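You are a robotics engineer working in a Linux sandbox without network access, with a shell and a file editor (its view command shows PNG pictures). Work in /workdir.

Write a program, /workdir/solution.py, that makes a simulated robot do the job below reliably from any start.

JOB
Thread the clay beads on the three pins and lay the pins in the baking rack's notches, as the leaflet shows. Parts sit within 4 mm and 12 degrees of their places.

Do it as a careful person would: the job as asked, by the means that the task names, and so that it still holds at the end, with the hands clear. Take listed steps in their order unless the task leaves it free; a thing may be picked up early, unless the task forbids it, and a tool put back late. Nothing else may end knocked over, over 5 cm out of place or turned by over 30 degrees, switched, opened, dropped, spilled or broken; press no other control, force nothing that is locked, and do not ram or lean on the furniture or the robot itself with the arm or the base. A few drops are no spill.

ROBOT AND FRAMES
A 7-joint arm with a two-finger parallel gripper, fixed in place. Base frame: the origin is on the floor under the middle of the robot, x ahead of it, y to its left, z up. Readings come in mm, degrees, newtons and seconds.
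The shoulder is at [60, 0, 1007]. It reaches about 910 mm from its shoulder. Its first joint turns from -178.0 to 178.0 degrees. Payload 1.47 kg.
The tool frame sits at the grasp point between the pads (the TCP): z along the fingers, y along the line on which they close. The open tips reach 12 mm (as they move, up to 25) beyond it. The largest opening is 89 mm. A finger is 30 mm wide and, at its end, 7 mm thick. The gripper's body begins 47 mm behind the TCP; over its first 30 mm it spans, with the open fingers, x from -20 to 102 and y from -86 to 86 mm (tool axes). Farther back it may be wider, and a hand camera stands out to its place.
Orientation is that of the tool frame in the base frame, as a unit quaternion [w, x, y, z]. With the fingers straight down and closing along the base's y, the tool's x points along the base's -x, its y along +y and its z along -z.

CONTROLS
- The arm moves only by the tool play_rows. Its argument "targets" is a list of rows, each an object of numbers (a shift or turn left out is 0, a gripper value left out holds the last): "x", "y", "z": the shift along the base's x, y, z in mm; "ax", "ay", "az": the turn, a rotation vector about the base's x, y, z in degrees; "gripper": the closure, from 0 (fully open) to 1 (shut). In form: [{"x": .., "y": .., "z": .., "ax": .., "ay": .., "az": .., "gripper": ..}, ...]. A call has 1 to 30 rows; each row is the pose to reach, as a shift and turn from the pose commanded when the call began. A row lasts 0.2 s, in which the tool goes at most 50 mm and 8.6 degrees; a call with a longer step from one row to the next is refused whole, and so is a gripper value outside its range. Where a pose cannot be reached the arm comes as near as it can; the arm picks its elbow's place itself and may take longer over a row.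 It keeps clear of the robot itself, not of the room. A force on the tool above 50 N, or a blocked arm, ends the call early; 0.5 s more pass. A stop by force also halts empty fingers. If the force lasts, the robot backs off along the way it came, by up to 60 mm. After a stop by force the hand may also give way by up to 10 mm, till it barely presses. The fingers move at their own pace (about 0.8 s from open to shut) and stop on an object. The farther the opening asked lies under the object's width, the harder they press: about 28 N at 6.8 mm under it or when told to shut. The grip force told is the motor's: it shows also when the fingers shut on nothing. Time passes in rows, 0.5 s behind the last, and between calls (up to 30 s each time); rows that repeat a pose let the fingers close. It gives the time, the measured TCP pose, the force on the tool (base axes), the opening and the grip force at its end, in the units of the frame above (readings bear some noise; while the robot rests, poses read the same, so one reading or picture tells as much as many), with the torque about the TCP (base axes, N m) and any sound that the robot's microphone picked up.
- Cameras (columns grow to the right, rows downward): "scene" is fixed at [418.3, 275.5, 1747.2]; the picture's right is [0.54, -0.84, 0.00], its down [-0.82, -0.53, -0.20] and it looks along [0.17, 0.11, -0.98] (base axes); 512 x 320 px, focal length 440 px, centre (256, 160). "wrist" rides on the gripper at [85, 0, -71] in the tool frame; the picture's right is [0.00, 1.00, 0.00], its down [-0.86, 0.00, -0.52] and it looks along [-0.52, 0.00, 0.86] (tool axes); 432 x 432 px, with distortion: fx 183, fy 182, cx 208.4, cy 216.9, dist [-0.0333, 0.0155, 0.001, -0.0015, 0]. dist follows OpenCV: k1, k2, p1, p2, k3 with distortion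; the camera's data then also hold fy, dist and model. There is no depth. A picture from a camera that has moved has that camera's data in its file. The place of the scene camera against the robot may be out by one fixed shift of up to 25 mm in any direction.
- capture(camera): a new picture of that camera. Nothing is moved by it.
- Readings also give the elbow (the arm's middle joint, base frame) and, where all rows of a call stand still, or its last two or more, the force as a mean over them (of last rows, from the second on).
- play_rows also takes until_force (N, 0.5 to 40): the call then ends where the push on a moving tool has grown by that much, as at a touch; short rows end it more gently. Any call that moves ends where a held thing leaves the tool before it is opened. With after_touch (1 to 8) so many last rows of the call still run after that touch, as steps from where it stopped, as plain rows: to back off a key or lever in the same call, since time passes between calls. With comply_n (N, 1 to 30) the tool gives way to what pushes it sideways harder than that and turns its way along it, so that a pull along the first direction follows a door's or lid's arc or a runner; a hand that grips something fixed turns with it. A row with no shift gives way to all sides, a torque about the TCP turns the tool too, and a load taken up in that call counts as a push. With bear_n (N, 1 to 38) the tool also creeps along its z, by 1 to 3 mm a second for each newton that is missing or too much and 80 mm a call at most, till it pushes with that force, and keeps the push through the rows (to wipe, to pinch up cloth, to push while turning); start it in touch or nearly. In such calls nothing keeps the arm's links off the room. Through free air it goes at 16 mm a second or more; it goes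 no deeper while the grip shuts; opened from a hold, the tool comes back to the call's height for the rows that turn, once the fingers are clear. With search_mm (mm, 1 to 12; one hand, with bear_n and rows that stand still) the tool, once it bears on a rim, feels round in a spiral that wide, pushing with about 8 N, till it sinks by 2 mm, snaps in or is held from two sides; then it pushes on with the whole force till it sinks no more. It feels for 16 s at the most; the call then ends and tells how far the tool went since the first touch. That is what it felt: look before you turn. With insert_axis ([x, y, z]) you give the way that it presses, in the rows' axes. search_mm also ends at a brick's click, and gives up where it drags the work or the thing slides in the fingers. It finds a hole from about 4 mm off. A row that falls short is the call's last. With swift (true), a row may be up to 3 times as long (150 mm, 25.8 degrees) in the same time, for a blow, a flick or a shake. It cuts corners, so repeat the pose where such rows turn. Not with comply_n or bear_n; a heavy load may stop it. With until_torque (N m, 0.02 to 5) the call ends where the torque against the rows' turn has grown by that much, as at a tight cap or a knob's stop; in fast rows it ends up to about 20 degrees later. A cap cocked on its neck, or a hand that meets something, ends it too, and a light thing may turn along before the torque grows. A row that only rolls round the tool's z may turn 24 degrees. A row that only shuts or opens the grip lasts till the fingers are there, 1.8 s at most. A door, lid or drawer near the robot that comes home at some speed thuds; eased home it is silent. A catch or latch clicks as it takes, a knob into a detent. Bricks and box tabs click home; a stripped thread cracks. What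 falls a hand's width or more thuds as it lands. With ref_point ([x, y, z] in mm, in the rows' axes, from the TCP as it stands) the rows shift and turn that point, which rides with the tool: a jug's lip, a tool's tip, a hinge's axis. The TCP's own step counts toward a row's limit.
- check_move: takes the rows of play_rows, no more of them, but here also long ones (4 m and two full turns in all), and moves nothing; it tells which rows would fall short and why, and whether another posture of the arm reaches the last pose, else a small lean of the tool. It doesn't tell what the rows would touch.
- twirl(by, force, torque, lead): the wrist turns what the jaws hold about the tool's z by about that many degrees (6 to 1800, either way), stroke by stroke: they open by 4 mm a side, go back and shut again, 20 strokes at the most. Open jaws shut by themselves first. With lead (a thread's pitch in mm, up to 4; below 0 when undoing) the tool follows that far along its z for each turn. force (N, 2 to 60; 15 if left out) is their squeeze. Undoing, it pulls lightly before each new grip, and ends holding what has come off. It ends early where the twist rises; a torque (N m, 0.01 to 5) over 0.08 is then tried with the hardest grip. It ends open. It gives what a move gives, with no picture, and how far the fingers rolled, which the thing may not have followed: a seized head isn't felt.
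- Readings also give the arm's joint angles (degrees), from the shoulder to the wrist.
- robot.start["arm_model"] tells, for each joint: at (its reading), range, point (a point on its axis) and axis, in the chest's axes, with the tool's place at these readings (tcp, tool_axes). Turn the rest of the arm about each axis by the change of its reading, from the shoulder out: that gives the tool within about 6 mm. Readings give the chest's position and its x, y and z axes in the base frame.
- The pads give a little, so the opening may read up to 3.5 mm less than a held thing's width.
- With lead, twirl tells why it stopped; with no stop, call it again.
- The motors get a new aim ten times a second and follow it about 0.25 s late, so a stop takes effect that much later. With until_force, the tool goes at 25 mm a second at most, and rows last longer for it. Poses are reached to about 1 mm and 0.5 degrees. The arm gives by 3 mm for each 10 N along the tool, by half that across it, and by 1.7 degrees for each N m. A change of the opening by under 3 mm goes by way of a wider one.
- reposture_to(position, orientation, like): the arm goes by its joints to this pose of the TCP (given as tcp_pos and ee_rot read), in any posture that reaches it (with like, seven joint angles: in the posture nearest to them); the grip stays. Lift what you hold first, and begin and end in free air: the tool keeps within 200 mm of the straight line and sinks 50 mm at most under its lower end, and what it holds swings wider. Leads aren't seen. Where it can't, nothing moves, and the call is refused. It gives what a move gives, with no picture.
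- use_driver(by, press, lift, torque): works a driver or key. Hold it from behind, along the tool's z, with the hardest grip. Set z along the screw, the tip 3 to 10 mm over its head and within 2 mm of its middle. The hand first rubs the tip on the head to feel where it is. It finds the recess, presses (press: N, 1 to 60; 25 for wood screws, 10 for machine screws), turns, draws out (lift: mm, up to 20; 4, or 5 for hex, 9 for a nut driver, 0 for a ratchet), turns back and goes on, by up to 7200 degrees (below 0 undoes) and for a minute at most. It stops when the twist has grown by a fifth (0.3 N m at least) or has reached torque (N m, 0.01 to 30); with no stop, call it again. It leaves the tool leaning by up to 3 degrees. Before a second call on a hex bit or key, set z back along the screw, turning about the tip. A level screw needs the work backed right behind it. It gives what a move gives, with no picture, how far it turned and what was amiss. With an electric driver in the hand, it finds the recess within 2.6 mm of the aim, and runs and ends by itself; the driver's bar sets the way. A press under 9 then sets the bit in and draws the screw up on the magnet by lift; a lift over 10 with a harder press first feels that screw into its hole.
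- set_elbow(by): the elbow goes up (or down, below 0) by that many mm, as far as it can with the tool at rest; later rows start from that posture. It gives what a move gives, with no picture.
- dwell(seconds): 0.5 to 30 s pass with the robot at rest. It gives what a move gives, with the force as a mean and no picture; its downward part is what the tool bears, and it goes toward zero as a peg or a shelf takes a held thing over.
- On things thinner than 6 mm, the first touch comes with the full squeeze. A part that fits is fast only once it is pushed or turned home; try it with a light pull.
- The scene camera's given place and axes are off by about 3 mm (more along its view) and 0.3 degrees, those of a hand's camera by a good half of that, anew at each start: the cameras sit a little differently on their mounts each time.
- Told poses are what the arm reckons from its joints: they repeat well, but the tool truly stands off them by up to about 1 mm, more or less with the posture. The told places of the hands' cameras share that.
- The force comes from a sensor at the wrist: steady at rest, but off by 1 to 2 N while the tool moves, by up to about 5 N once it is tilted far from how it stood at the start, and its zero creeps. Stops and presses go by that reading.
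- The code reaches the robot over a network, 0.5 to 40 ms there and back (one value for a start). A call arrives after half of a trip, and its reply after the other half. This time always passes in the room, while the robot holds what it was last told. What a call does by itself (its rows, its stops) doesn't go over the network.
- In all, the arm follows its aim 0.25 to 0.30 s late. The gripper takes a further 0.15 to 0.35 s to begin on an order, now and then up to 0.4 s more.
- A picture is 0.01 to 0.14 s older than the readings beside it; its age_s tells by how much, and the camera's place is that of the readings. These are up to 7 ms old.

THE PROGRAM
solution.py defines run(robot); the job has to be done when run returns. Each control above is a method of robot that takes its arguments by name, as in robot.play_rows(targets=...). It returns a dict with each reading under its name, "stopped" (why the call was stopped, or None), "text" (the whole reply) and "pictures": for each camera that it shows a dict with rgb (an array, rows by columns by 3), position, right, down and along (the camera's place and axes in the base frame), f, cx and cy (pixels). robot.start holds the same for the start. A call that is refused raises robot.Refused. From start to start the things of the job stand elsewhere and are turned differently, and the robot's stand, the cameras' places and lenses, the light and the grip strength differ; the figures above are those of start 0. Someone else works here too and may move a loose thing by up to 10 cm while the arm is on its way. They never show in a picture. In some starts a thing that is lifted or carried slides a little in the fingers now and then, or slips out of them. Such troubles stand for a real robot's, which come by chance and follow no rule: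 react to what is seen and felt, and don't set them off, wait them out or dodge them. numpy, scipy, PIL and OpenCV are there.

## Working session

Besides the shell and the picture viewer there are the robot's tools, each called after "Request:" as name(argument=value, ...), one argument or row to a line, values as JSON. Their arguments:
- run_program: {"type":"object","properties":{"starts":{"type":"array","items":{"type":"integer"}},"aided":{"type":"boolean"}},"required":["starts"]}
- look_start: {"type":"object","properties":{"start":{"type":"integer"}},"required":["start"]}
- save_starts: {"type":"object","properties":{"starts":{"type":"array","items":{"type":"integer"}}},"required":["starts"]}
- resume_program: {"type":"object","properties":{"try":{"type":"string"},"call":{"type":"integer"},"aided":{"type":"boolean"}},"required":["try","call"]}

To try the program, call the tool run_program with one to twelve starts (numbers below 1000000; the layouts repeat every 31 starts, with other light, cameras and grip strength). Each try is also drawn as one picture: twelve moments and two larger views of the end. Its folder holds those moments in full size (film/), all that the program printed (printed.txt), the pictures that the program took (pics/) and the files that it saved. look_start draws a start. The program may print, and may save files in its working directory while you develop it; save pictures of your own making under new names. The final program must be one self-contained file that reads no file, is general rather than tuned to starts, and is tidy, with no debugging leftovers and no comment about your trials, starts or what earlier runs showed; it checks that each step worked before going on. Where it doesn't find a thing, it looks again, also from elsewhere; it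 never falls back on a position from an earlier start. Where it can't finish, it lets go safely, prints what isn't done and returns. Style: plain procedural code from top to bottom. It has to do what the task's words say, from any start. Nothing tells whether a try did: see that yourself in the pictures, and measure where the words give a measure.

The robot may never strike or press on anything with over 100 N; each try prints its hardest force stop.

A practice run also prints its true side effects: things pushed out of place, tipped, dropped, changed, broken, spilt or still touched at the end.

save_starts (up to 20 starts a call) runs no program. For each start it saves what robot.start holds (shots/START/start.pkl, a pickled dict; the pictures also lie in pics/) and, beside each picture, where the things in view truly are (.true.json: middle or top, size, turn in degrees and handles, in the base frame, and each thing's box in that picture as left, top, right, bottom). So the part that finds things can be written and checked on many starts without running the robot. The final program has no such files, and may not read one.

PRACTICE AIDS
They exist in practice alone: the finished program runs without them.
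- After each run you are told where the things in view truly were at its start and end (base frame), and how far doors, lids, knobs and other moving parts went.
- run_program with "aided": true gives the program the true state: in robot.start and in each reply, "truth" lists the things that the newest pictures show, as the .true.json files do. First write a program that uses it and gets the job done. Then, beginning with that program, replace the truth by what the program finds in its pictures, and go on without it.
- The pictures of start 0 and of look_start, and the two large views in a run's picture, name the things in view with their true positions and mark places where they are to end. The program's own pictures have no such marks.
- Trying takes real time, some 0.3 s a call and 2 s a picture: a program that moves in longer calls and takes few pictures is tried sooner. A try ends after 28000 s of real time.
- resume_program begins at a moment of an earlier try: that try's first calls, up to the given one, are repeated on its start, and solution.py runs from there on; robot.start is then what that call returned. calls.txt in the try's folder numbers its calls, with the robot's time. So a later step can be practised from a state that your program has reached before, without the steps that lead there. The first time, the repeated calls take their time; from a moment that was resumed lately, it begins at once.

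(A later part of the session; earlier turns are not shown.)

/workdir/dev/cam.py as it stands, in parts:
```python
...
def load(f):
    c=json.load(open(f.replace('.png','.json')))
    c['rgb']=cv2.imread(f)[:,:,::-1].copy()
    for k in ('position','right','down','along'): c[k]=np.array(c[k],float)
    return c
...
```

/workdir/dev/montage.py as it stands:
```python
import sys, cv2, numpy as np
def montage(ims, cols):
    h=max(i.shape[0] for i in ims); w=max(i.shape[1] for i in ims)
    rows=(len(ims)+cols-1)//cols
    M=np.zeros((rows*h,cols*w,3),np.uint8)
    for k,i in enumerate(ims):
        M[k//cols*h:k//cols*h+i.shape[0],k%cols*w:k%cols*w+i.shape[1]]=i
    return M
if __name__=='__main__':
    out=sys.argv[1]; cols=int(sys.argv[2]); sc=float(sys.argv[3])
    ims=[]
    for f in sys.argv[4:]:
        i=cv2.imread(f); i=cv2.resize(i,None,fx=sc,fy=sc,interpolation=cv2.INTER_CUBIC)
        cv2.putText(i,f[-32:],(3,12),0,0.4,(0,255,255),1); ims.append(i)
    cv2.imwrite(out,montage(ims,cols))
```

View /workdir/runs/007_start1/film.png

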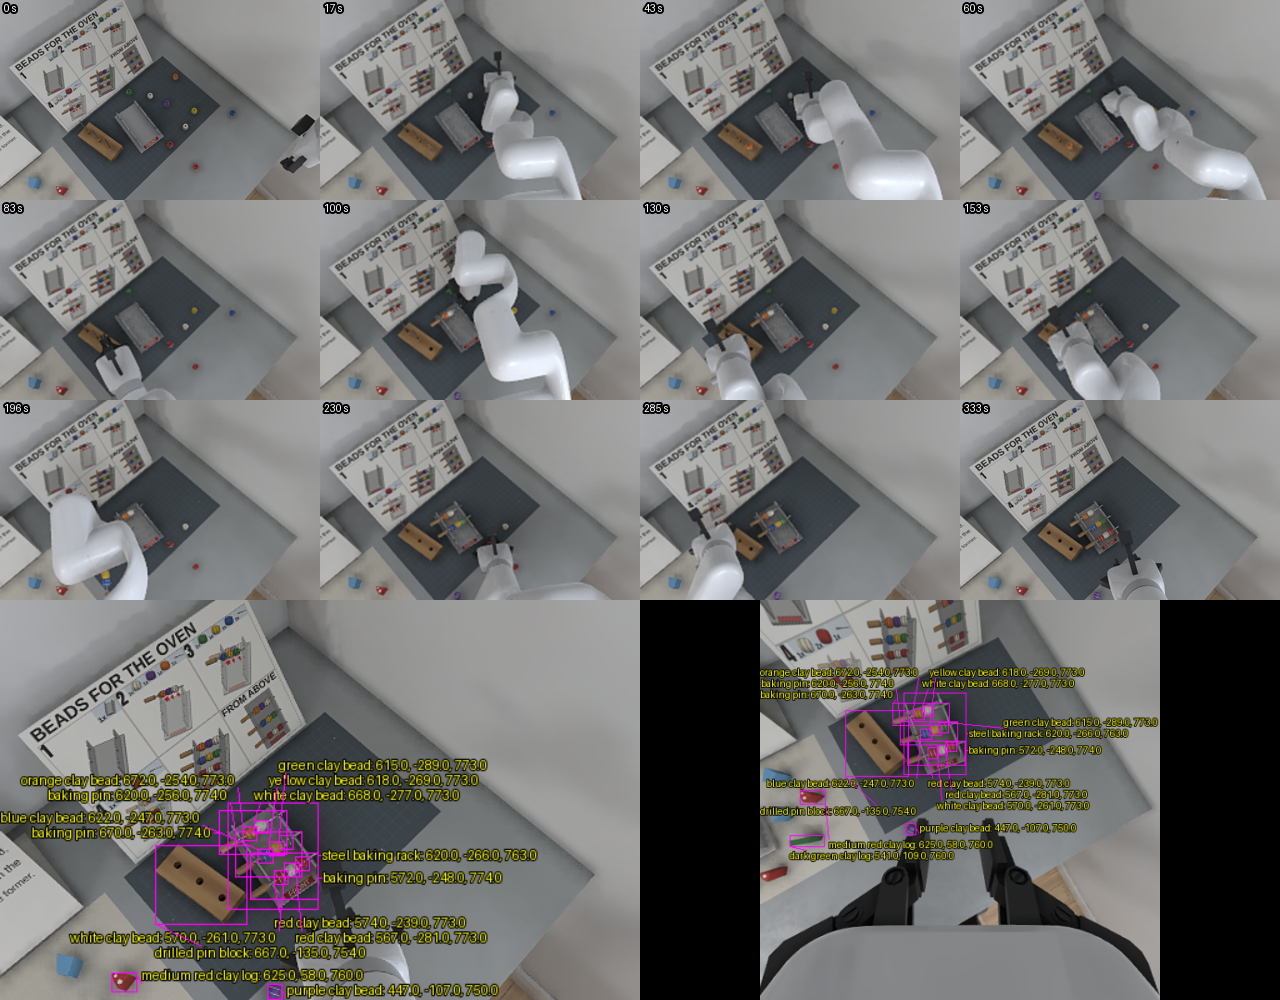

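```bash
cd /workdir && cat > dev/t6.py <<'E'
import pickle,numpy as np
S=pickle.load(open('runs/007_start1/shots.pkl','rb'))
last=None
for i,s in enumerate(S):
    t=[t for t in s['truth'] if 'rack' in t['name']]
    if t:
        v=(t[0]['centre'],t[0]['yaw'])
        if v!=last: print(i,s['label'],v)
        last=v
print(S[3].keys()); print(S[3]['truth'][0])
E
python dev/t6.py; sed -n 1,110p runs/007_start1/printed.txt | cut -c1-230
```

```text
0 rest ([619.0, -270.0, 763.0], -97.0)
33 hover blue ([619.0, -269.0, 763.0], -97.0)
61 spread ([620.0, -269.0, 763.0], -98.0)
62 hover red ([620.0, -266.0, 763.0], -99.0)
dict_keys(['position', 'right', 'down', 'along', 'f', 'cx', 'cy', 'fy', 'dist', 'model', 'age_s', 'label', 'truth', 'tcp', 'width', 'png', 'world'])
{'name': 'steel baking rack', 'centre': [619.0, -270.0, 763.0], 'size': [100.0, 170.0, 46.0], 'yaw': -97.0, 'tilt': 0, 'foot_top_z': [740.0, 786.0]}
2 move [407.8, -197.5, 1040.0, 180.1, 0.0, 0.0] [-0.5, 0.0, -0.2, 0.0, 0.1, 0.1] None [-51.9, -16.4, 19.6, 120.8, 5.5, 74.8, 145.4] [-0.2, -0.1, -0.1] 88.8
6 reposture [407.5, -197.0, 1040.4, -29.6, 34.8, -0.1] None [-28.4, -40.1, -1.1, 153.6, -1.7, 31.7, 1.4]
6 mat [650.0, -335.0, 0.0] None
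6 check every row is in reach
7 move [513.0, -174.6, 933.1, -21.1, 35.0, 0.0] [0.5, -0.6, -0.4, -0.2, 0.1, -0.0] None [-22.0, -9.5, 0.9, 149.7, -0.2, 4.7, 0.3] [-1.0, -0.5, 1.6] 88.8
7 check every row is in reach
9 move [516.3, -318.5, 933.1, -34.9, 35.0, 0.0] [1.2, -0.5, -0.1, -0.1, 0.2, -0.0] None [-27.6, 3.2, -7.1, 135.5, 1.5, 6.1, -1.1] [-0.6, 0.1, 1.6] 88.8
9 check every row is in reach
10 move [520.1, -484.0, 933.1, -46.5, 35.0, 0.0] [0.1, -0.1, -0.1, 0.0, 0.3, 0.2] None [-37.7, 21.8, -8.8, 110.0, 10.9, 13.4, -8.2] [-0.7, 0.1, 1.6] 88.8
10 beads 9
12 grip 38 38.4 0.0 [-0.8, 0.2, 1.3]
12 check every row is in reach
14 move [661.6, -503.5, 830.3, -39.9, 45.0, 0.0] [0.7, -0.9, 0.6, 0.0, 0.1, -0.0] None [-37.7, 52.4, -1.4, 83.5, 11.9, -1.0, -10.3] [-1.1, 0.2, 2.0] 38.4
14 grasp orange [661.6, -503.5, 770.3, -39.9, 45.0, 0.0] 44.77
15 move [661.6, -503.5, 795.3, -39.9, 45.0, 0.0] [-0.5, -0.4, -0.3, 0.0, -0.1, -0.1] None [-38.4, 56.7, -0.3, 82.3, 11.7, -3.9, -10.6] [-1.1, 0.3, 1.3] 38.4
17 move [661.6, -503.5, 770.3, -39.9, 45.0, 0.0] [0.1, -0.1, -0.6, 0.0, 0.1, -0.0] None [-38.8, 60.2, 0.4, 80.5, 11.4, -5.8, -10.8] [-1.2, 0.2, 2.1] 38.4
19 grip 0 20.0 27.8 [-1.2, 0.2, 2.1]
20 move [661.6, -503.5, 830.3, -39.9, 45.0, 0.0] [-0.1, 0.4, -0.7, 0.2, 0.0, -0.1] None [-37.6, 52.3, -1.3, 83.9, 11.7, -1.2, -10.1] [-1.1, 0.2, 1.8] 20.0
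20 HELD lifted [-8.7, 0.2, 19.1] 0 [667.0, -508.0, 810.0] 20.0
20 check every row is in reach
23 move [581.8, -101.2, 936.3, -14.4, 45.0, 0.0] [-0.0, 0.5, -0.9, 0.0, 0.2, 0.0] None [7.7, 1.6, -7.1, 141.4, 55.8, -12.5, -44.3] [-1.1, -0.5, 1.9] 20.0
23 HELD side [-8.4, 0.4, 19.0] 0 [589.0, -103.0, 916.0] 20.0
25 move [565.8, -163.5, 936.3, -14.4, 45.0, 0.0] [-0.4, -0.4, -0.6, -0.1, 0.2, -0.2] None [-6.4, 2.0, -23.8, 140.5, -60.7, -13.3, 49.3] [-1.2, -0.5, 2.0] 20.0
26 move [610.2, -142.2, 922.3, -14.4, 45.0, 0.0] [0.6, 0.4, 0.1, -0.0, -0.2, 0.1] None [8.7, 11.2, -35.3, 131.0, -68.1, -13.9, 64.0] [-1.0, -0.1, 2.0] 20.0
26 HELD above [-8.3, 0.4, 19.1] 0 [618.0, -144.0, 903.0] 20.0
31 move [610.2, -142.2, 834.3, -14.4, 45.0, 0.0] [0.2, 0.0, -0.2, -0.0, -0.1, 0.1] None [24.5, 33.7, -51.4, 134.4, -43.6, -34.4, 52.4] [-1.4, -0.3, 2.1] 19.6
31 THREAD True -72.05
32 grip 38 38.4 0.0 [-1.3, -0.4, 2.1]
35 move [581.8, -101.2, 936.3, -14.4, 45.0, 0.0] [0.4, -0.1, -0.3, 0.2, 0.2, -0.1] None [2.6, 2.5, -24.3, 131.5, -101.0, -6.1, 96.5] [-1.2, -0.3, 1.9] 38.4
35 ON {'name': 'orange clay bead', 'centre': [618.0, -144.0, 809.0], 'size': [21.0, 20.0, 20.0], 'yaw': 58.0, 'tilt': 0, 'foot_top_z': [799.0, 819.0]}
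35 check every row is in reach
37 move [605.3, -398.8, 830.3, -36.2, 45.0, 0.0] [-0.1, -0.6, 0.0, 0.2, -0.0, 0.2] None [-44.8, 38.9, 1.5, 93.4, -122.6, -5.6, 116.8] [-1.3, 0.2, 1.8] 38.4
37 grasp purple [605.3, -398.8, 770.3, -36.2, 45.0, 0.0] 18.98
38 move [605.3, -398.8, 795.3, -36.2, 45.0, 0.0] [0.8, -0.3, 0.6, 0.0, 0.0, 0.1] None [-52.1, 43.3, 11.7, 93.0, -129.5, 0.4, 118.7] [-1.3, 0.1, 1.9] 38.4
40 move [605.3, -398.8, 770.3, -36.2, 45.0, 0.0] [-0.7, -0.3, -0.4, 0.2, -0.1, 0.1] None [-55.5, 46.8, 16.3, 92.5, -134.2, 3.7, 120.3] [-1.1, 0.1, 1.8] 38.4
42 grip 0 20.4 28.0 [-1.3, 0.1, 1.9]
43 move [605.3, -398.8, 830.3, -36.2, 45.0, 0.0] [-0.5, 0.3, -0.4, 0.2, -0.2, 0.2] None [-44.9, 38.8, 1.6, 93.8, -121.6, -5.7, 115.7] [-1.1, 0.0, 1.2] 20.4
43 HELD lifted [-8.6, 0.1, 19.5] 0 [611.0, -403.0, 810.0] 20.4
43 check every row is in reach
45 move [581.8, -101.2, 936.3, -14.4, 45.0, 0.0] [-2.1, -0.2, -3.2, -0.2, -0.1, -0.2] None [-8.5, 2.1, -13.0, 132.3, -100.6, -5.1, 96.0] [-3.5, -0.8, -1.9] 19.6
45 HELD side [-10.3, 0.2, 18.1] 2 [585.0, -103.0, 913.0] 19.6
47 move [565.8, -163.5, 936.3, -14.4, 45.0, 0.0] [3.0, 0.3, 5.2, 0.0, 0.5, -0.2] None [-45.1, 4.9, 15.4, 126.3, -115.8, -10.9, 104.2] [0.0, -0.5, 3.9] 19.6
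48 move [610.2, -142.2, 922.3, -14.4, 45.0, 0.0] [-1.3, -0.2, -2.3, 0.1, -0.0, 0.2] None [-35.6, 11.4, 11.1, 122.3, -110.0, -6.3, 101.4] [0.4, -0.5, 2.8] 19.6
48 HELD above [-9.7, 0.1, 18.6] 2 [615.0, -144.0, 900.0] 19.6
49 move [610.2, -142.2, 854.3, -14.4, 45.0, 0.0] [-3.5, 0.0, 61.6, 0.0, -0.2, 0.3] stopped in row 2: the force on the tool changed by as much as was asked; the commanded pose now lies on the row's line, as far along as the tool go
49 THREAD False 9.62
50 grip 38 38.4 0.1 [-1.1, -0.5, 1.7]
51 move [581.8, -101.2, 936.3, -14.4, 45.0, 0.0] [1.0, -0.9, 0.6, -0.1, -0.1, -0.2] None [-28.2, 1.9, 6.8, 133.1, -94.4, -4.5, 89.3] [-0.6, -0.5, 1.9] 38.4
51 ON {'name': 'purple clay bead', 'centre': [447.0, -107.0, 750.0], 'size': [21.0, 20.0, 20.0], 'yaw': 40.0, 'tilt': 86, 'foot_top_z': [736.0, 763.0]}
51 check every row is in reach
54 move [670.1, -380.6, 830.3, -11.8, 45.0, 0.0] [0.6, -0.5, 0.4, -0.1, -0.0, -0.3] None [-71.2, 53.8, 39.1, 96.2, -54.3, 1.7, 9.8] [-1.1, -0.5, 1.9] 38.4
54 grasp white [670.1, -380.6, 770.3, -11.8, 45.0, 0.0] 11.16
56 move [670.1, -380.6, 795.3, -11.8, 45.0, 0.0] [0.6, -0.2, 1.3, -0.0, -0.0, -0.2] None [-67.4, 56.6, 33.7, 94.5, -55.1, -2.3, 11.3] [-1.0, -0.6, 1.7] 38.4
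58 move [670.1, -380.6, 770.3, -11.8, 45.0, 0.0] [0.2, 0.7, -0.8, -0.0, -0.0, -0.2] None [-64.3, 58.9, 29.4, 93.0, -55.2, -5.5, 12.2] [-1.0, -0.6, 1.6] 38.4
60 grip 0 20.4 27.4 [-1.0, -0.7, 1.9]
61 move [670.1, -380.6, 830.3, -11.8, 45.0, 0.0] [0.1, 1.0, -1.0, 0.0, -0.3, -0.1] None [-71.7, 54.2, 39.8, 96.1, -56.7, 2.3, 11.7] [-1.3, -0.7, 1.1] 20.4
61 HELD lifted [-8.6, -0.1, 18.6] 0 [677.0, -381.0, 810.0] 20.4
61 check every row is in reach
64 move [581.8, -101.2, 936.3, -14.4, 45.0, 0.0] [-0.3, -0.1, -0.5, -0.0, 0.1, -0.1] None [-31.3, 2.0, 10.0, 132.4, -98.8, -4.6, 93.7] [-0.8, -0.5, 1.9] 20.4
64 HELD side [-9.3, -0.0, 18.7] 0 [588.0, -103.0, 916.0] 20.4
66 move [565.8, -163.5, 936.3, -14.4, 45.0, 0.0] [-0.3, 0.4, -0.6, -0.0, -0.1, -0.1] None [-53.4, 5.4, 24.1, 126.5, -118.7, -10.1, 106.8] [-0.9, -0.4, 1.4] 20.4
67 move [610.2, -143.2, 922.3, -14.4, 45.0, 0.0] [-0.3, 0.1, -1.4, 0.0, -0.1, 0.2] None [-22.2, 11.7, -2.7, 120.1, -115.0, -8.7, 108.3] [-1.2, -0.6, 1.4] 20.4
67 HELD above [-8.8, 0.2, 19.3] 0 [617.0, -145.0, 901.0] 20.4
71 move [610.2, -143.2, 874.3, -14.4, 45.0, 0.0] [0.1, 0.0, -0.2, 0.1, 0.0, 0.2] None [-45.0, 18.6, 24.5, 118.6, -136.8, 0.2, 126.5] [-1.0, -0.7, 1.6] 20.4
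71 THREAD True -32.05
72 grip 38 38.0 0.0 [-1.0, -0.5, 1.9]
74 move [581.8, -101.2, 936.3, -14.4, 45.0, 0.0] [-0.4, 0.0, -0.9, -0.0, 0.1, -0.1] None [17.9, 2.9, -39.7, 131.5, -101.2, -6.6, 97.4] [-0.8, -0.2, 1.3] 38.0
74 ON {'name': 'white clay bead', 'centre': [618.0, -144.0, 829.0], 'size': [21.0, 20.0, 20.0], 'yaw': -2.0, 'tilt': 0, 'foot_top_z': [819.0, 839.0]}
74 check every row is in reach
76 move [573.3, -254.7, 823.1, -26.4, 35.0, 0.0] [0.0, -0.6, 0.6, -0.1, 0.1, -0.1] None [-25.1, 21.6, -5.2, 133.0, -20.1, -10.2, 18.1] [-0.8, -0.4, 1.2] 38.0
76 try lay 80 0 0 0 16.0
76 check every row is in reach
78 move [558.6, -128.4, 916.1, -14.4, 80.0, 0.0] [0.2, -0.4, -0.2, -0.0, -0.4, 0.2] None [-0.9, 31.9, -14.5, 151.4, -0.2, -82.1, 8.0] [-1.4, 0.2, 2.3] 38.0
79 grip 20 20.0 0.1 [-1.1, -0.1, 2.6]
82 move [602.2, -139.7, 891.1, -14.4, 80.0, 0.0] [-0.2, -0.0, 0.5, -0.1, 0.1, 0.0] None [-2.0, 40.1, -13.5, 140.8, 0.6, -80.0, 8.8] [-1.4, 0.1, 2.4] 20.0
83 grip 0 4.0 24.8 [-1.2, -0.1, 2.7]
84 move [602.2, -139.7, 921.1, -14.4, 80.0, -0.0] [0.0, 0.3, 0.4, -0.1, 0.1, 0.0] None [-1.4, 33.6, -14.2, 143.3, -0.2, -76.1, 8.0] [-1.3, 0.1, 2.3] 4.0
84 HELD lift [-69.8, -0.2, 27.6] 0 [617.0, -143.0, 848.0] 4.0
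89 move [563.6, -129.7, 965.0, -38.0, 0.0, 0.0] [0.6, 0.1, -0.4, 0.0, 0.0, -0.1] None [-31.0, 10.3, 17.9, 105.3, -3.5, 64.9, 26.1] [0.1, 0.0, -0.4] 4.0
93 move [640.2, -325.5, 931.0, -97.0, -10.0, 0.0] [0.2, -0.1, -0.2, -0.2, 0.1, 0.0] None [-37.4, 49.6, 10.4, 50.0, 1.2, 84.7, 66.6] [0.2, -0.5, -0.8] 4.0
95 move [661.1, -337.2, 835.1, -97.0, -10.0, 0.0] [0.1, 0.3, -0.2, -0.2, 0.2, -0.0] None [-36.2, 60.2, 9.1, 46.8, 1.1, 77.3, 65.5] [0.3, -0.3, -1.0] 4.0
95 HELD over [-69.6, 0.3, 28.2] 90 [670.0, -264.0, 819.0] 4.0
96 move [661.1, -337.2, 810.1, -97.0, -10.0, 0.0] [-0.3, -0.2, -0.0, -0.2, 0.1, 0.0] None [-36.2, 61.5, 8.9, 48.6, 1.2, 74.4, 65.1] [0.4, -0.4, -0.7] 4.0
97 move [661.1, -337.2, 791.1, -97.0, -10.0, 0.0] [-0.0, -0.4, 0.2, -0.2, 0.2, -0.0] None [-36.2, 62.6, 8.7, 49.6, 1.3, 72.2, 64.8] [0.1, -0.4, -0.6] 4.0
97 LAY True 1.05
99 grip 20 20.0 0.0 [0.3, -0.4, -0.5]
100 move [661.1, -337.2, 835.1, -97.0, -10.0, -0.0] [-0.1, 0.4, -0.3, -0.2, 0.2, -0.0] None [-35.9, 60.1, 8.5, 46.9, 1.6, 77.3, 65.3] [0.2, -0.2, -0.3] 20.0
101 grip 32 32.0 0.0 [0.3, -0.3, -0.2]
101 check every row is in reach
104 move [615.3, -251.1, 803.1, -24.3, 35.0, 0.0] [-1.5, -1.3, 2.8, 0.1, 0.2, 0.1] None [-26.5, 29.3, -5.1, 122.2, -42.6, -8.8, 38.2] [-2.5, -1.9, 3.5] 32.0
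104 LAID baking pin [-11.2, 50.0, 34.0]
104 LAID white clay bead [-0.1, 50.4, 33.0]
104 LAID orange clay bead [-20.2, 49.9, 33.0]
104 check every row is in reach
107 move [667.5, -285.5, 827.0, -97.0, 0.0, -0.0] [0.4, 0.2, -0.2, 0.2, -0.0, 0.2] None [-26.5, 48.8, 2.2, 68.4, -1.8, 62.8, 72.6] [0.3, -0.3, -0.2] 32.0
109 move [667.5, -285.5, 792.0, -97.0, 0.0, 0.0] [0.2, 0.3, -0.7, 0.2, -0.0, 0.0] None [-26.4, 51.4, 1.9, 69.7, -1.7, 58.9, 72.4] [0.3, -0.1, -0.3] 32.0
111 grip 17 20.0 8.3 [0.2, -0.1, -0.2]
112 move [667.0, -289.0, 792.0, -97.0, 0.0, 0.0] [0.4, 0.4, -0.8, 0.2, -0.0, 0.0] None [-26.6, 51.8, 1.8, 69.1, -1.6, 59.1, 72.1] [0.1, -0.1, -0.3] 20.0
113 grip 30 30.0 0.1 [0.2, -0.1, -0.4]
114 move [667.5, -285.5, 827.0, -97.0, 0.0, 0.0] [-0.6, 0.3, -0.1, 0.2, -0.0, 0.0] None [-26.2, 48.6, 1.7, 68.6, -1.4, 62.7, 72.3] [0.1, -0.3, -0.4] 30.0
114 check every row is in reach
117 move [615.3, -251.1, 803.1, -24.3, 35.0, 0.0] [0.0, -1.3, 0.8, 0.0, 0.1, -0.2] None [-25.7, 29.8, -5.7, 121.7, -42.9, -8.6, 38.9] [-1.3, -1.8, 2.2] 29.6
117 LAID baking pin [-11.2, 50.0, 34.0]
117 LAID white clay bead [3.0, 49.7, 33.0]
117 LAID orange clay bead [-20.2, 49.9, 33.0]
118 grip 38 37.6 0.3 [-0.9, -3.0, 0.6]
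118 check every row is in reach
121 move [412.1, -542.1, 830.3, -57.0, 45.0, 0.0] [1.0, 0.2, 0.1, 0.3, -0.2, 0.3] None [-45.1, 34.1, -20.2, 119.1, -35.0, -20.9, 37.6] [-0.7, 0.6, 1.3] 37.6
121 grasp blue [412.1, -542.1, 770.3, -57.0, 45.0, 0.0] 45.45
122 move [412.1, -542.1, 795.3, -57.0, 45.0, 0.0] [0.2, 1.2, -1.5, -0.2, -0.2, -0.1] None [-40.0, 40.9, -25.8, 118.1, -32.3, -26.1, 39.4] [-0.8, 0.6, 1.2] 37.6
```

```bash
cd /workdir && cat > dev/shots.py <<'E'
import pickle,numpy as np,cv2,glob,sys
sys.path.insert(0,'/workdir/dev')
from montage import montage
def loadshots(run):
    f=glob.glob('/workdir/runs/%s*/shots.pkl'%run)[0]
    S=pickle.load(open(f,'rb'))
    for s in S:
        s['rgb']=cv2.imdecode(s['png'],1)
        for k in ('position','right','down','along'): s[k]=np.array(s[k],float)
    return S
def show(S,idx,out,cols=3,sc=1.0,crop=None,gain=1.3):
    ims=[]
    for i in idx:
        im=S[i]['rgb'][:,:,::-1]
        if crop: im=im[crop[1]:crop[3],crop[0]:crop[2]]
        im=cv2.resize(np.clip(im*gain,0,255).astype(np.uint8),None,fx=sc,fy=sc,interpolation=cv2.INTER_CUBIC)
        cv2.putText(im,'%d %s'%(i,S[i]['label']),(3,12),0,0.45,(0,255,255),1); ims.append(im)
    cv2.imwrite('/workdir/view/'+out,montage(ims,cols))
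if __name__=='__main__':
    S=loadshots(sys.argv[1])
    if len(sys.argv)==2: print([(i,s['label']) for i,s in enumerate(S)])
    else: show(S,[int(a) for a in sys.argv[4:]],'a.png',int(sys.argv[2]),float(sys.argv[3]))
E
python dev/shots.py 007; python dev/shots.py 007 4 1.0 0 1 2 3 4 5 7 9 25 26 29 31
```

```text
[(0, 'rest'), (1, 'survey'), (2, 'survey'), (3, 'survey'), (4, 'hover orange'), (5, 'at orange'), (6, 'lifted orange'), (7, 'side orange'), (8, 'side orange'), (9, 'above orange'), (10, 'threaded orange'), (11, 'hover purple'), (12, 'at purple'), (13, 'lifted purple'), (14, 'side purple'), (15, 'side purple'), (16, 'above purple'), (17, 'threaded purple'), (18, 'hover white'), (19, 'at white'), (20, 'lifted white'), (21, 'side white'), (22, 'side white'), (23, 'above white'), (24, 'threaded white'), (25, 'rack'), (26, 'prepin'), (27, 'atpin'), (28, 'pinlift'), (29, 'pinover'), (30, 'pindown'), (31, 'laid'), (32, 'spread'), (33, 'hover blue'), (34, 'at blue'), (35, 'lifted blue'), (36, 'side blue'), (37, 'side blue'), (38, 'above blue'), (39, 'threaded blue'), (40, 'hover yellow'), (41, 'at yellow'), (42, 'lifted yellow'), (43, 'side yellow'), (44, 'side yellow'), (45, 'above yellow'), (46, 'threaded yellow'), (47, 'hover green'), (48, 'at green'), (49, 'lifted green'), (50, 'side green'), (51, 'side green'), (52, 'above green'), (53, 'threaded green'), (54, 'rack'), (55, 'prepin'), (56, 'atpin'), (57, 'pinlift'), (58, 'pinover'), (59, 'pindown'), (60, 'laid'), (61, 'spread'), (62, 'hover red'), (63, 'at red'), (64, 'lifted red'), (65, 'side red'), (66, 'side red'), (67, 'above red'), (68, 'threaded red'), (69, 'hover white'), (70, 'at white'), (71, 'lifted white'), (72, 'side white'), (73, 'side white'), (74, 'above white'), (75, 'threaded white'), (76, 'hover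 red'), (77, 'at red'), (78, 'lifted red'), (79, 'side red'), (80, 'side red'), (81, 'above red'), (82, 'threaded red'), (83, 'rack'), (84, 'prepin'), (85, 'atpin'), (86, 'pinlift'), (87, 'pinover'), (88, 'pindown'), (89, 'laid'), (90, 'spread'), (91, 'end')]
```

View /workdir/view/a.png

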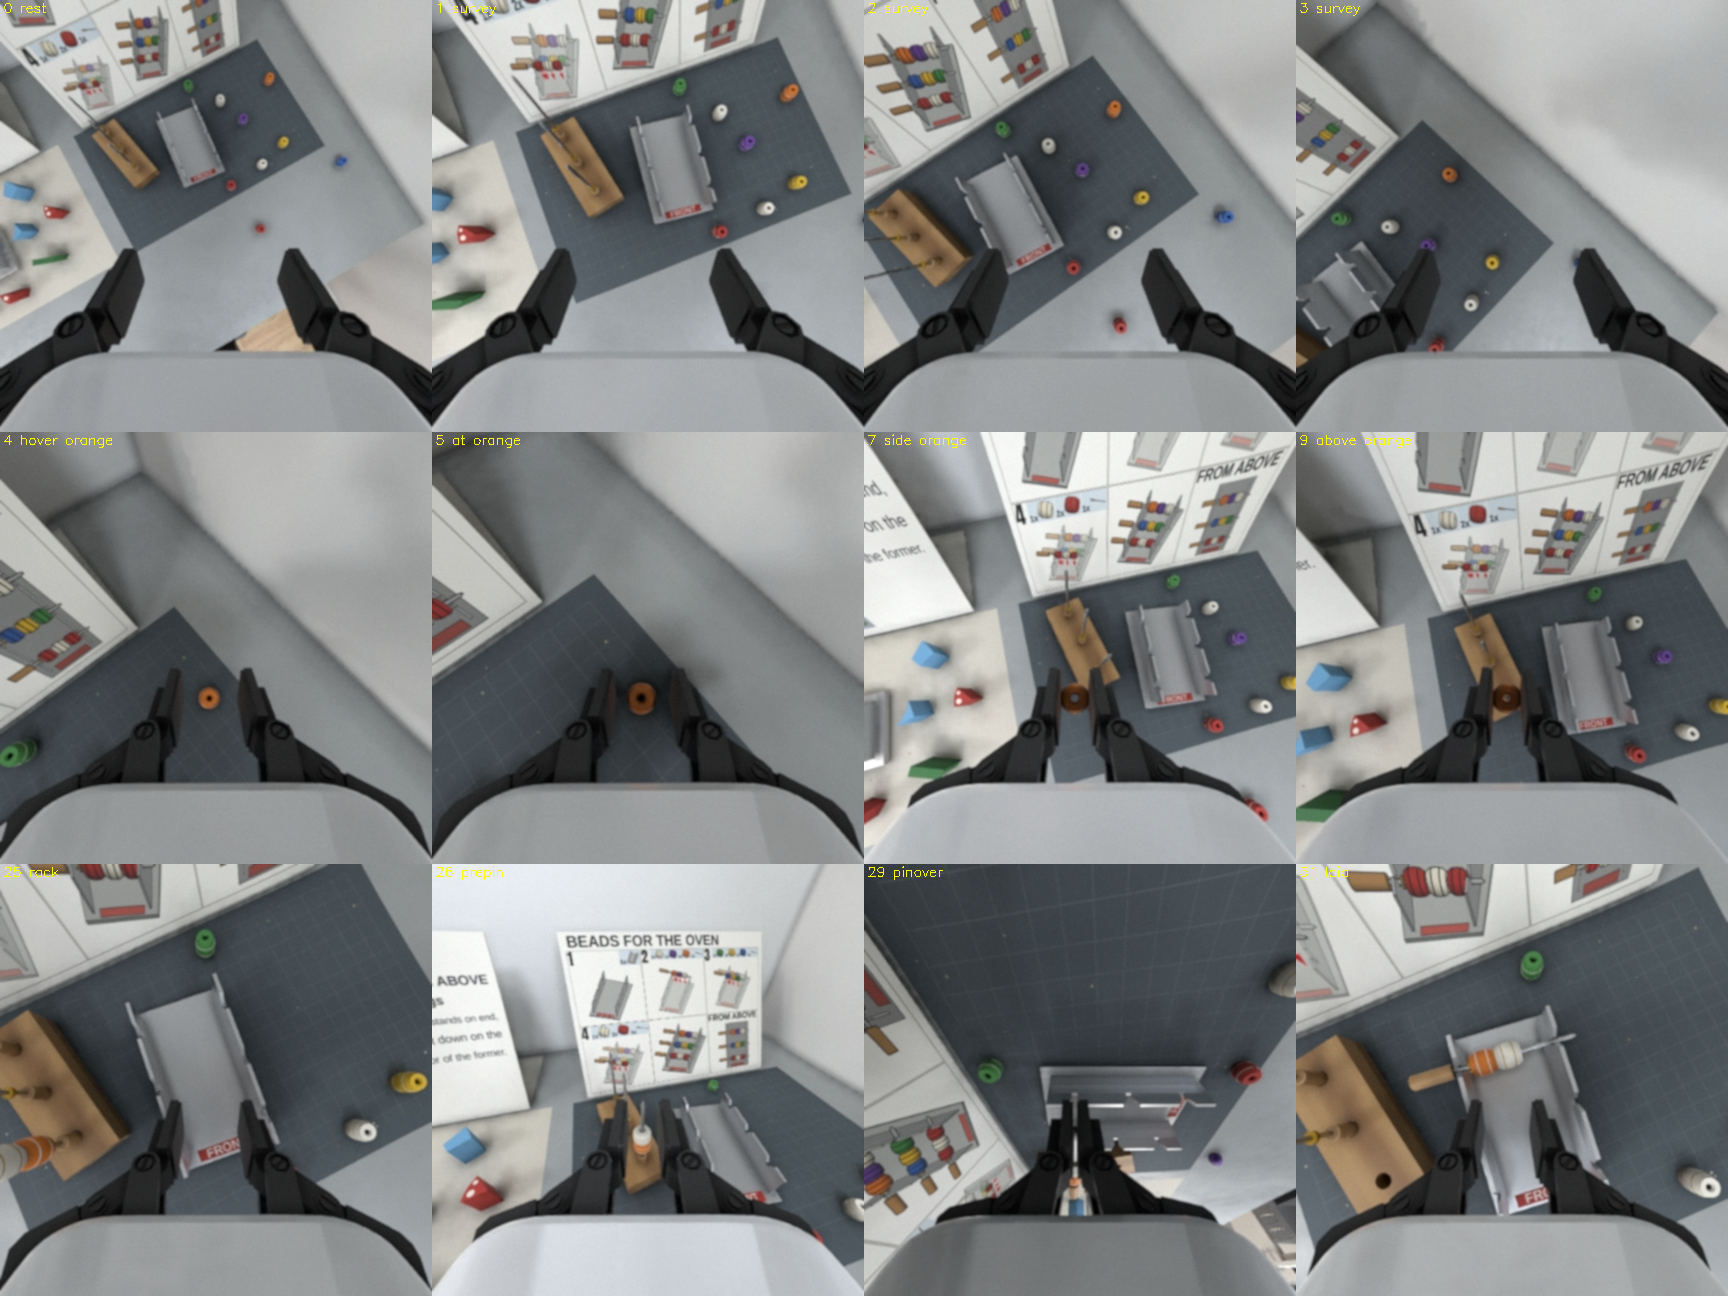

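```bash
cd /workdir && python - <<'E'
import sys; sys.path.insert(0,'dev')
from shots import *
S=loadshots('007')
show(S,[4,5,6,7,8,9,10,13,14,15,21,22,35,36,37,38,43,44,50,51],'a.png',5,2.4,crop=(140,190,284,320),gain=2.0)
E
```

```text
(no output)
```

View /workdir/view/a.png

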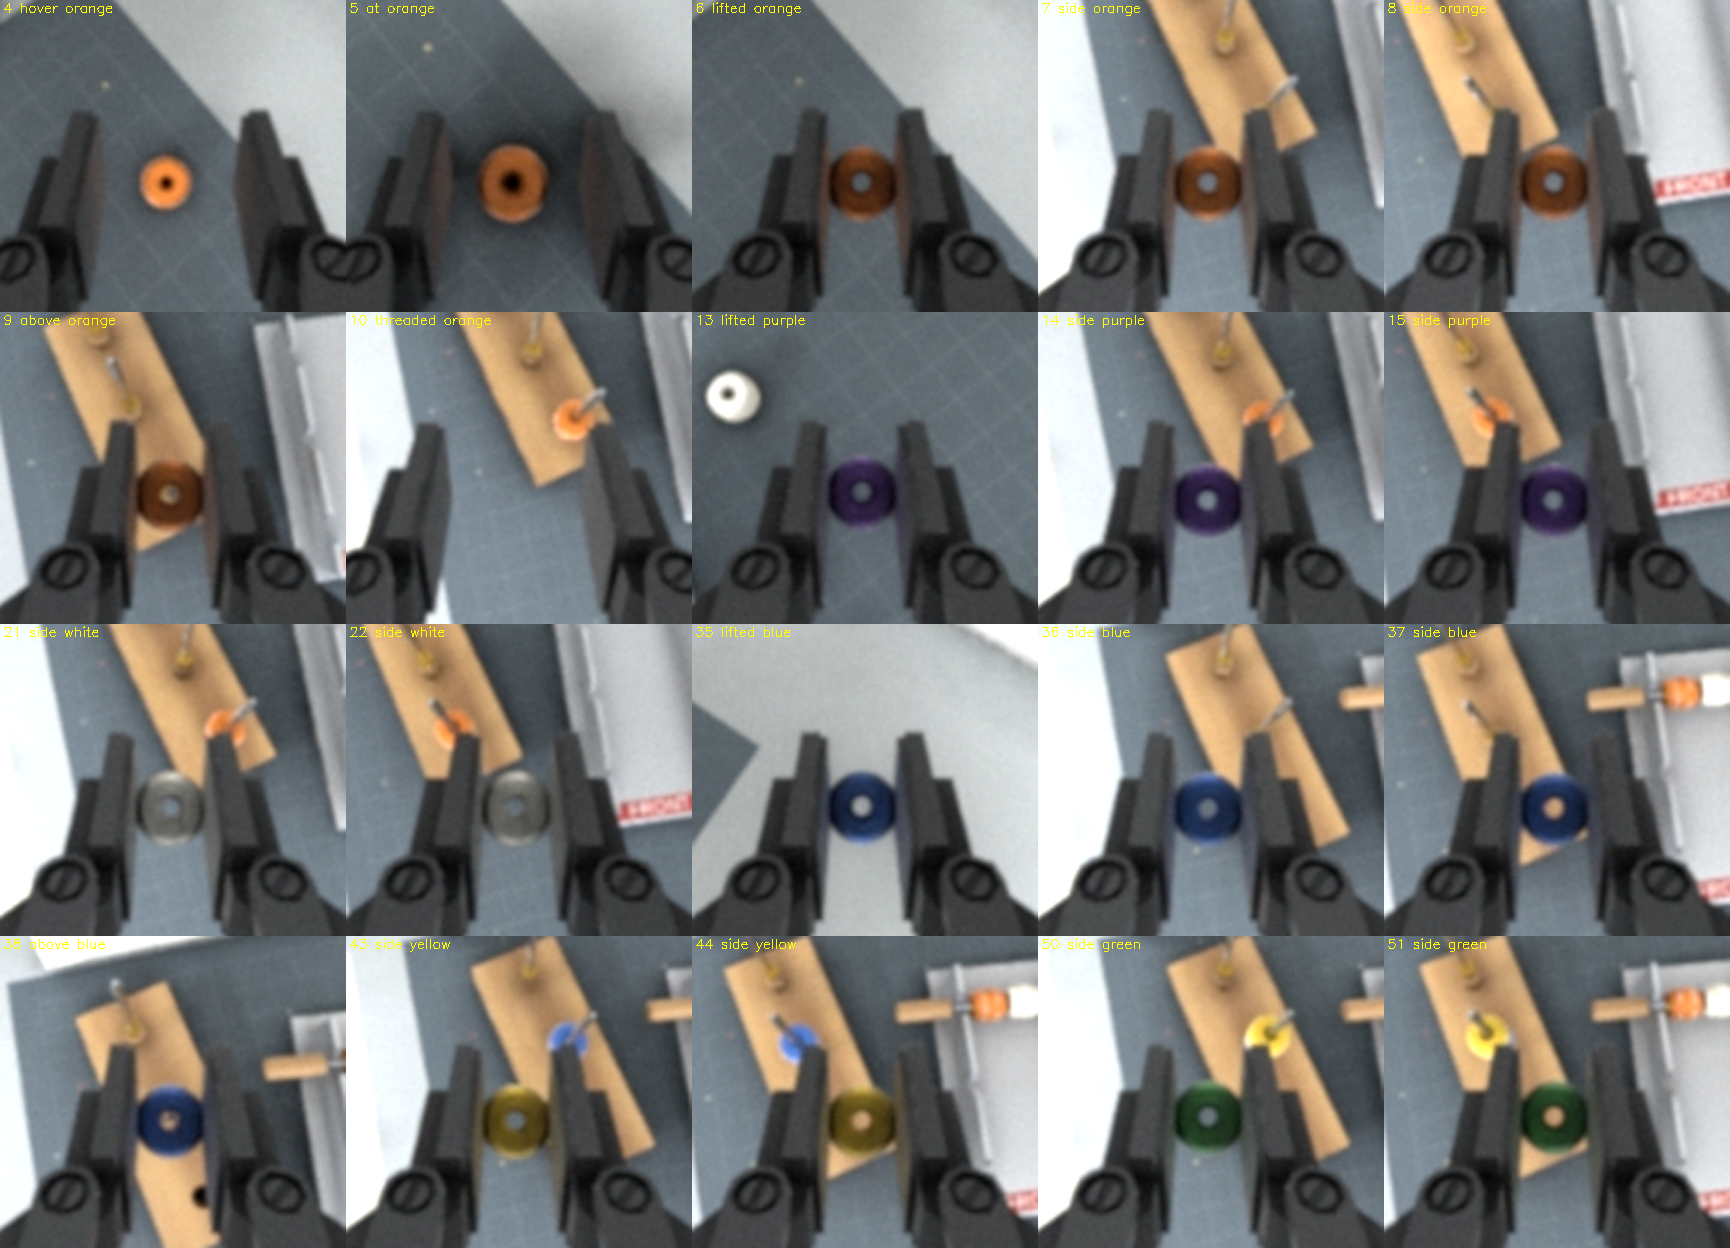

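```bash
cd /workdir && python - <<'E'
import sys; sys.path.insert(0,'dev')
from shots import *
import glob
ims=[cv2.imread(f'shots/{s}/pics/000_wrist.png') for s in range(40)]
print([i is None for i in ims].count(True))
med=np.median(np.array(ims),0).astype(np.uint8)
def z(im): 
    im=(255*(im/255.)**0.6).astype(np.uint8)
    return cv2.resize(im[230:432,0:432],None,fx=2,fy=2,interpolation=cv2.INTER_CUBIC)
cv2.imwrite('view/a.png',montage([z(med),z(ims[32]),z(ims[3]),z(ims[7]),z(ims[12]),z(ims[20])],2))
E
```

```text
0
```

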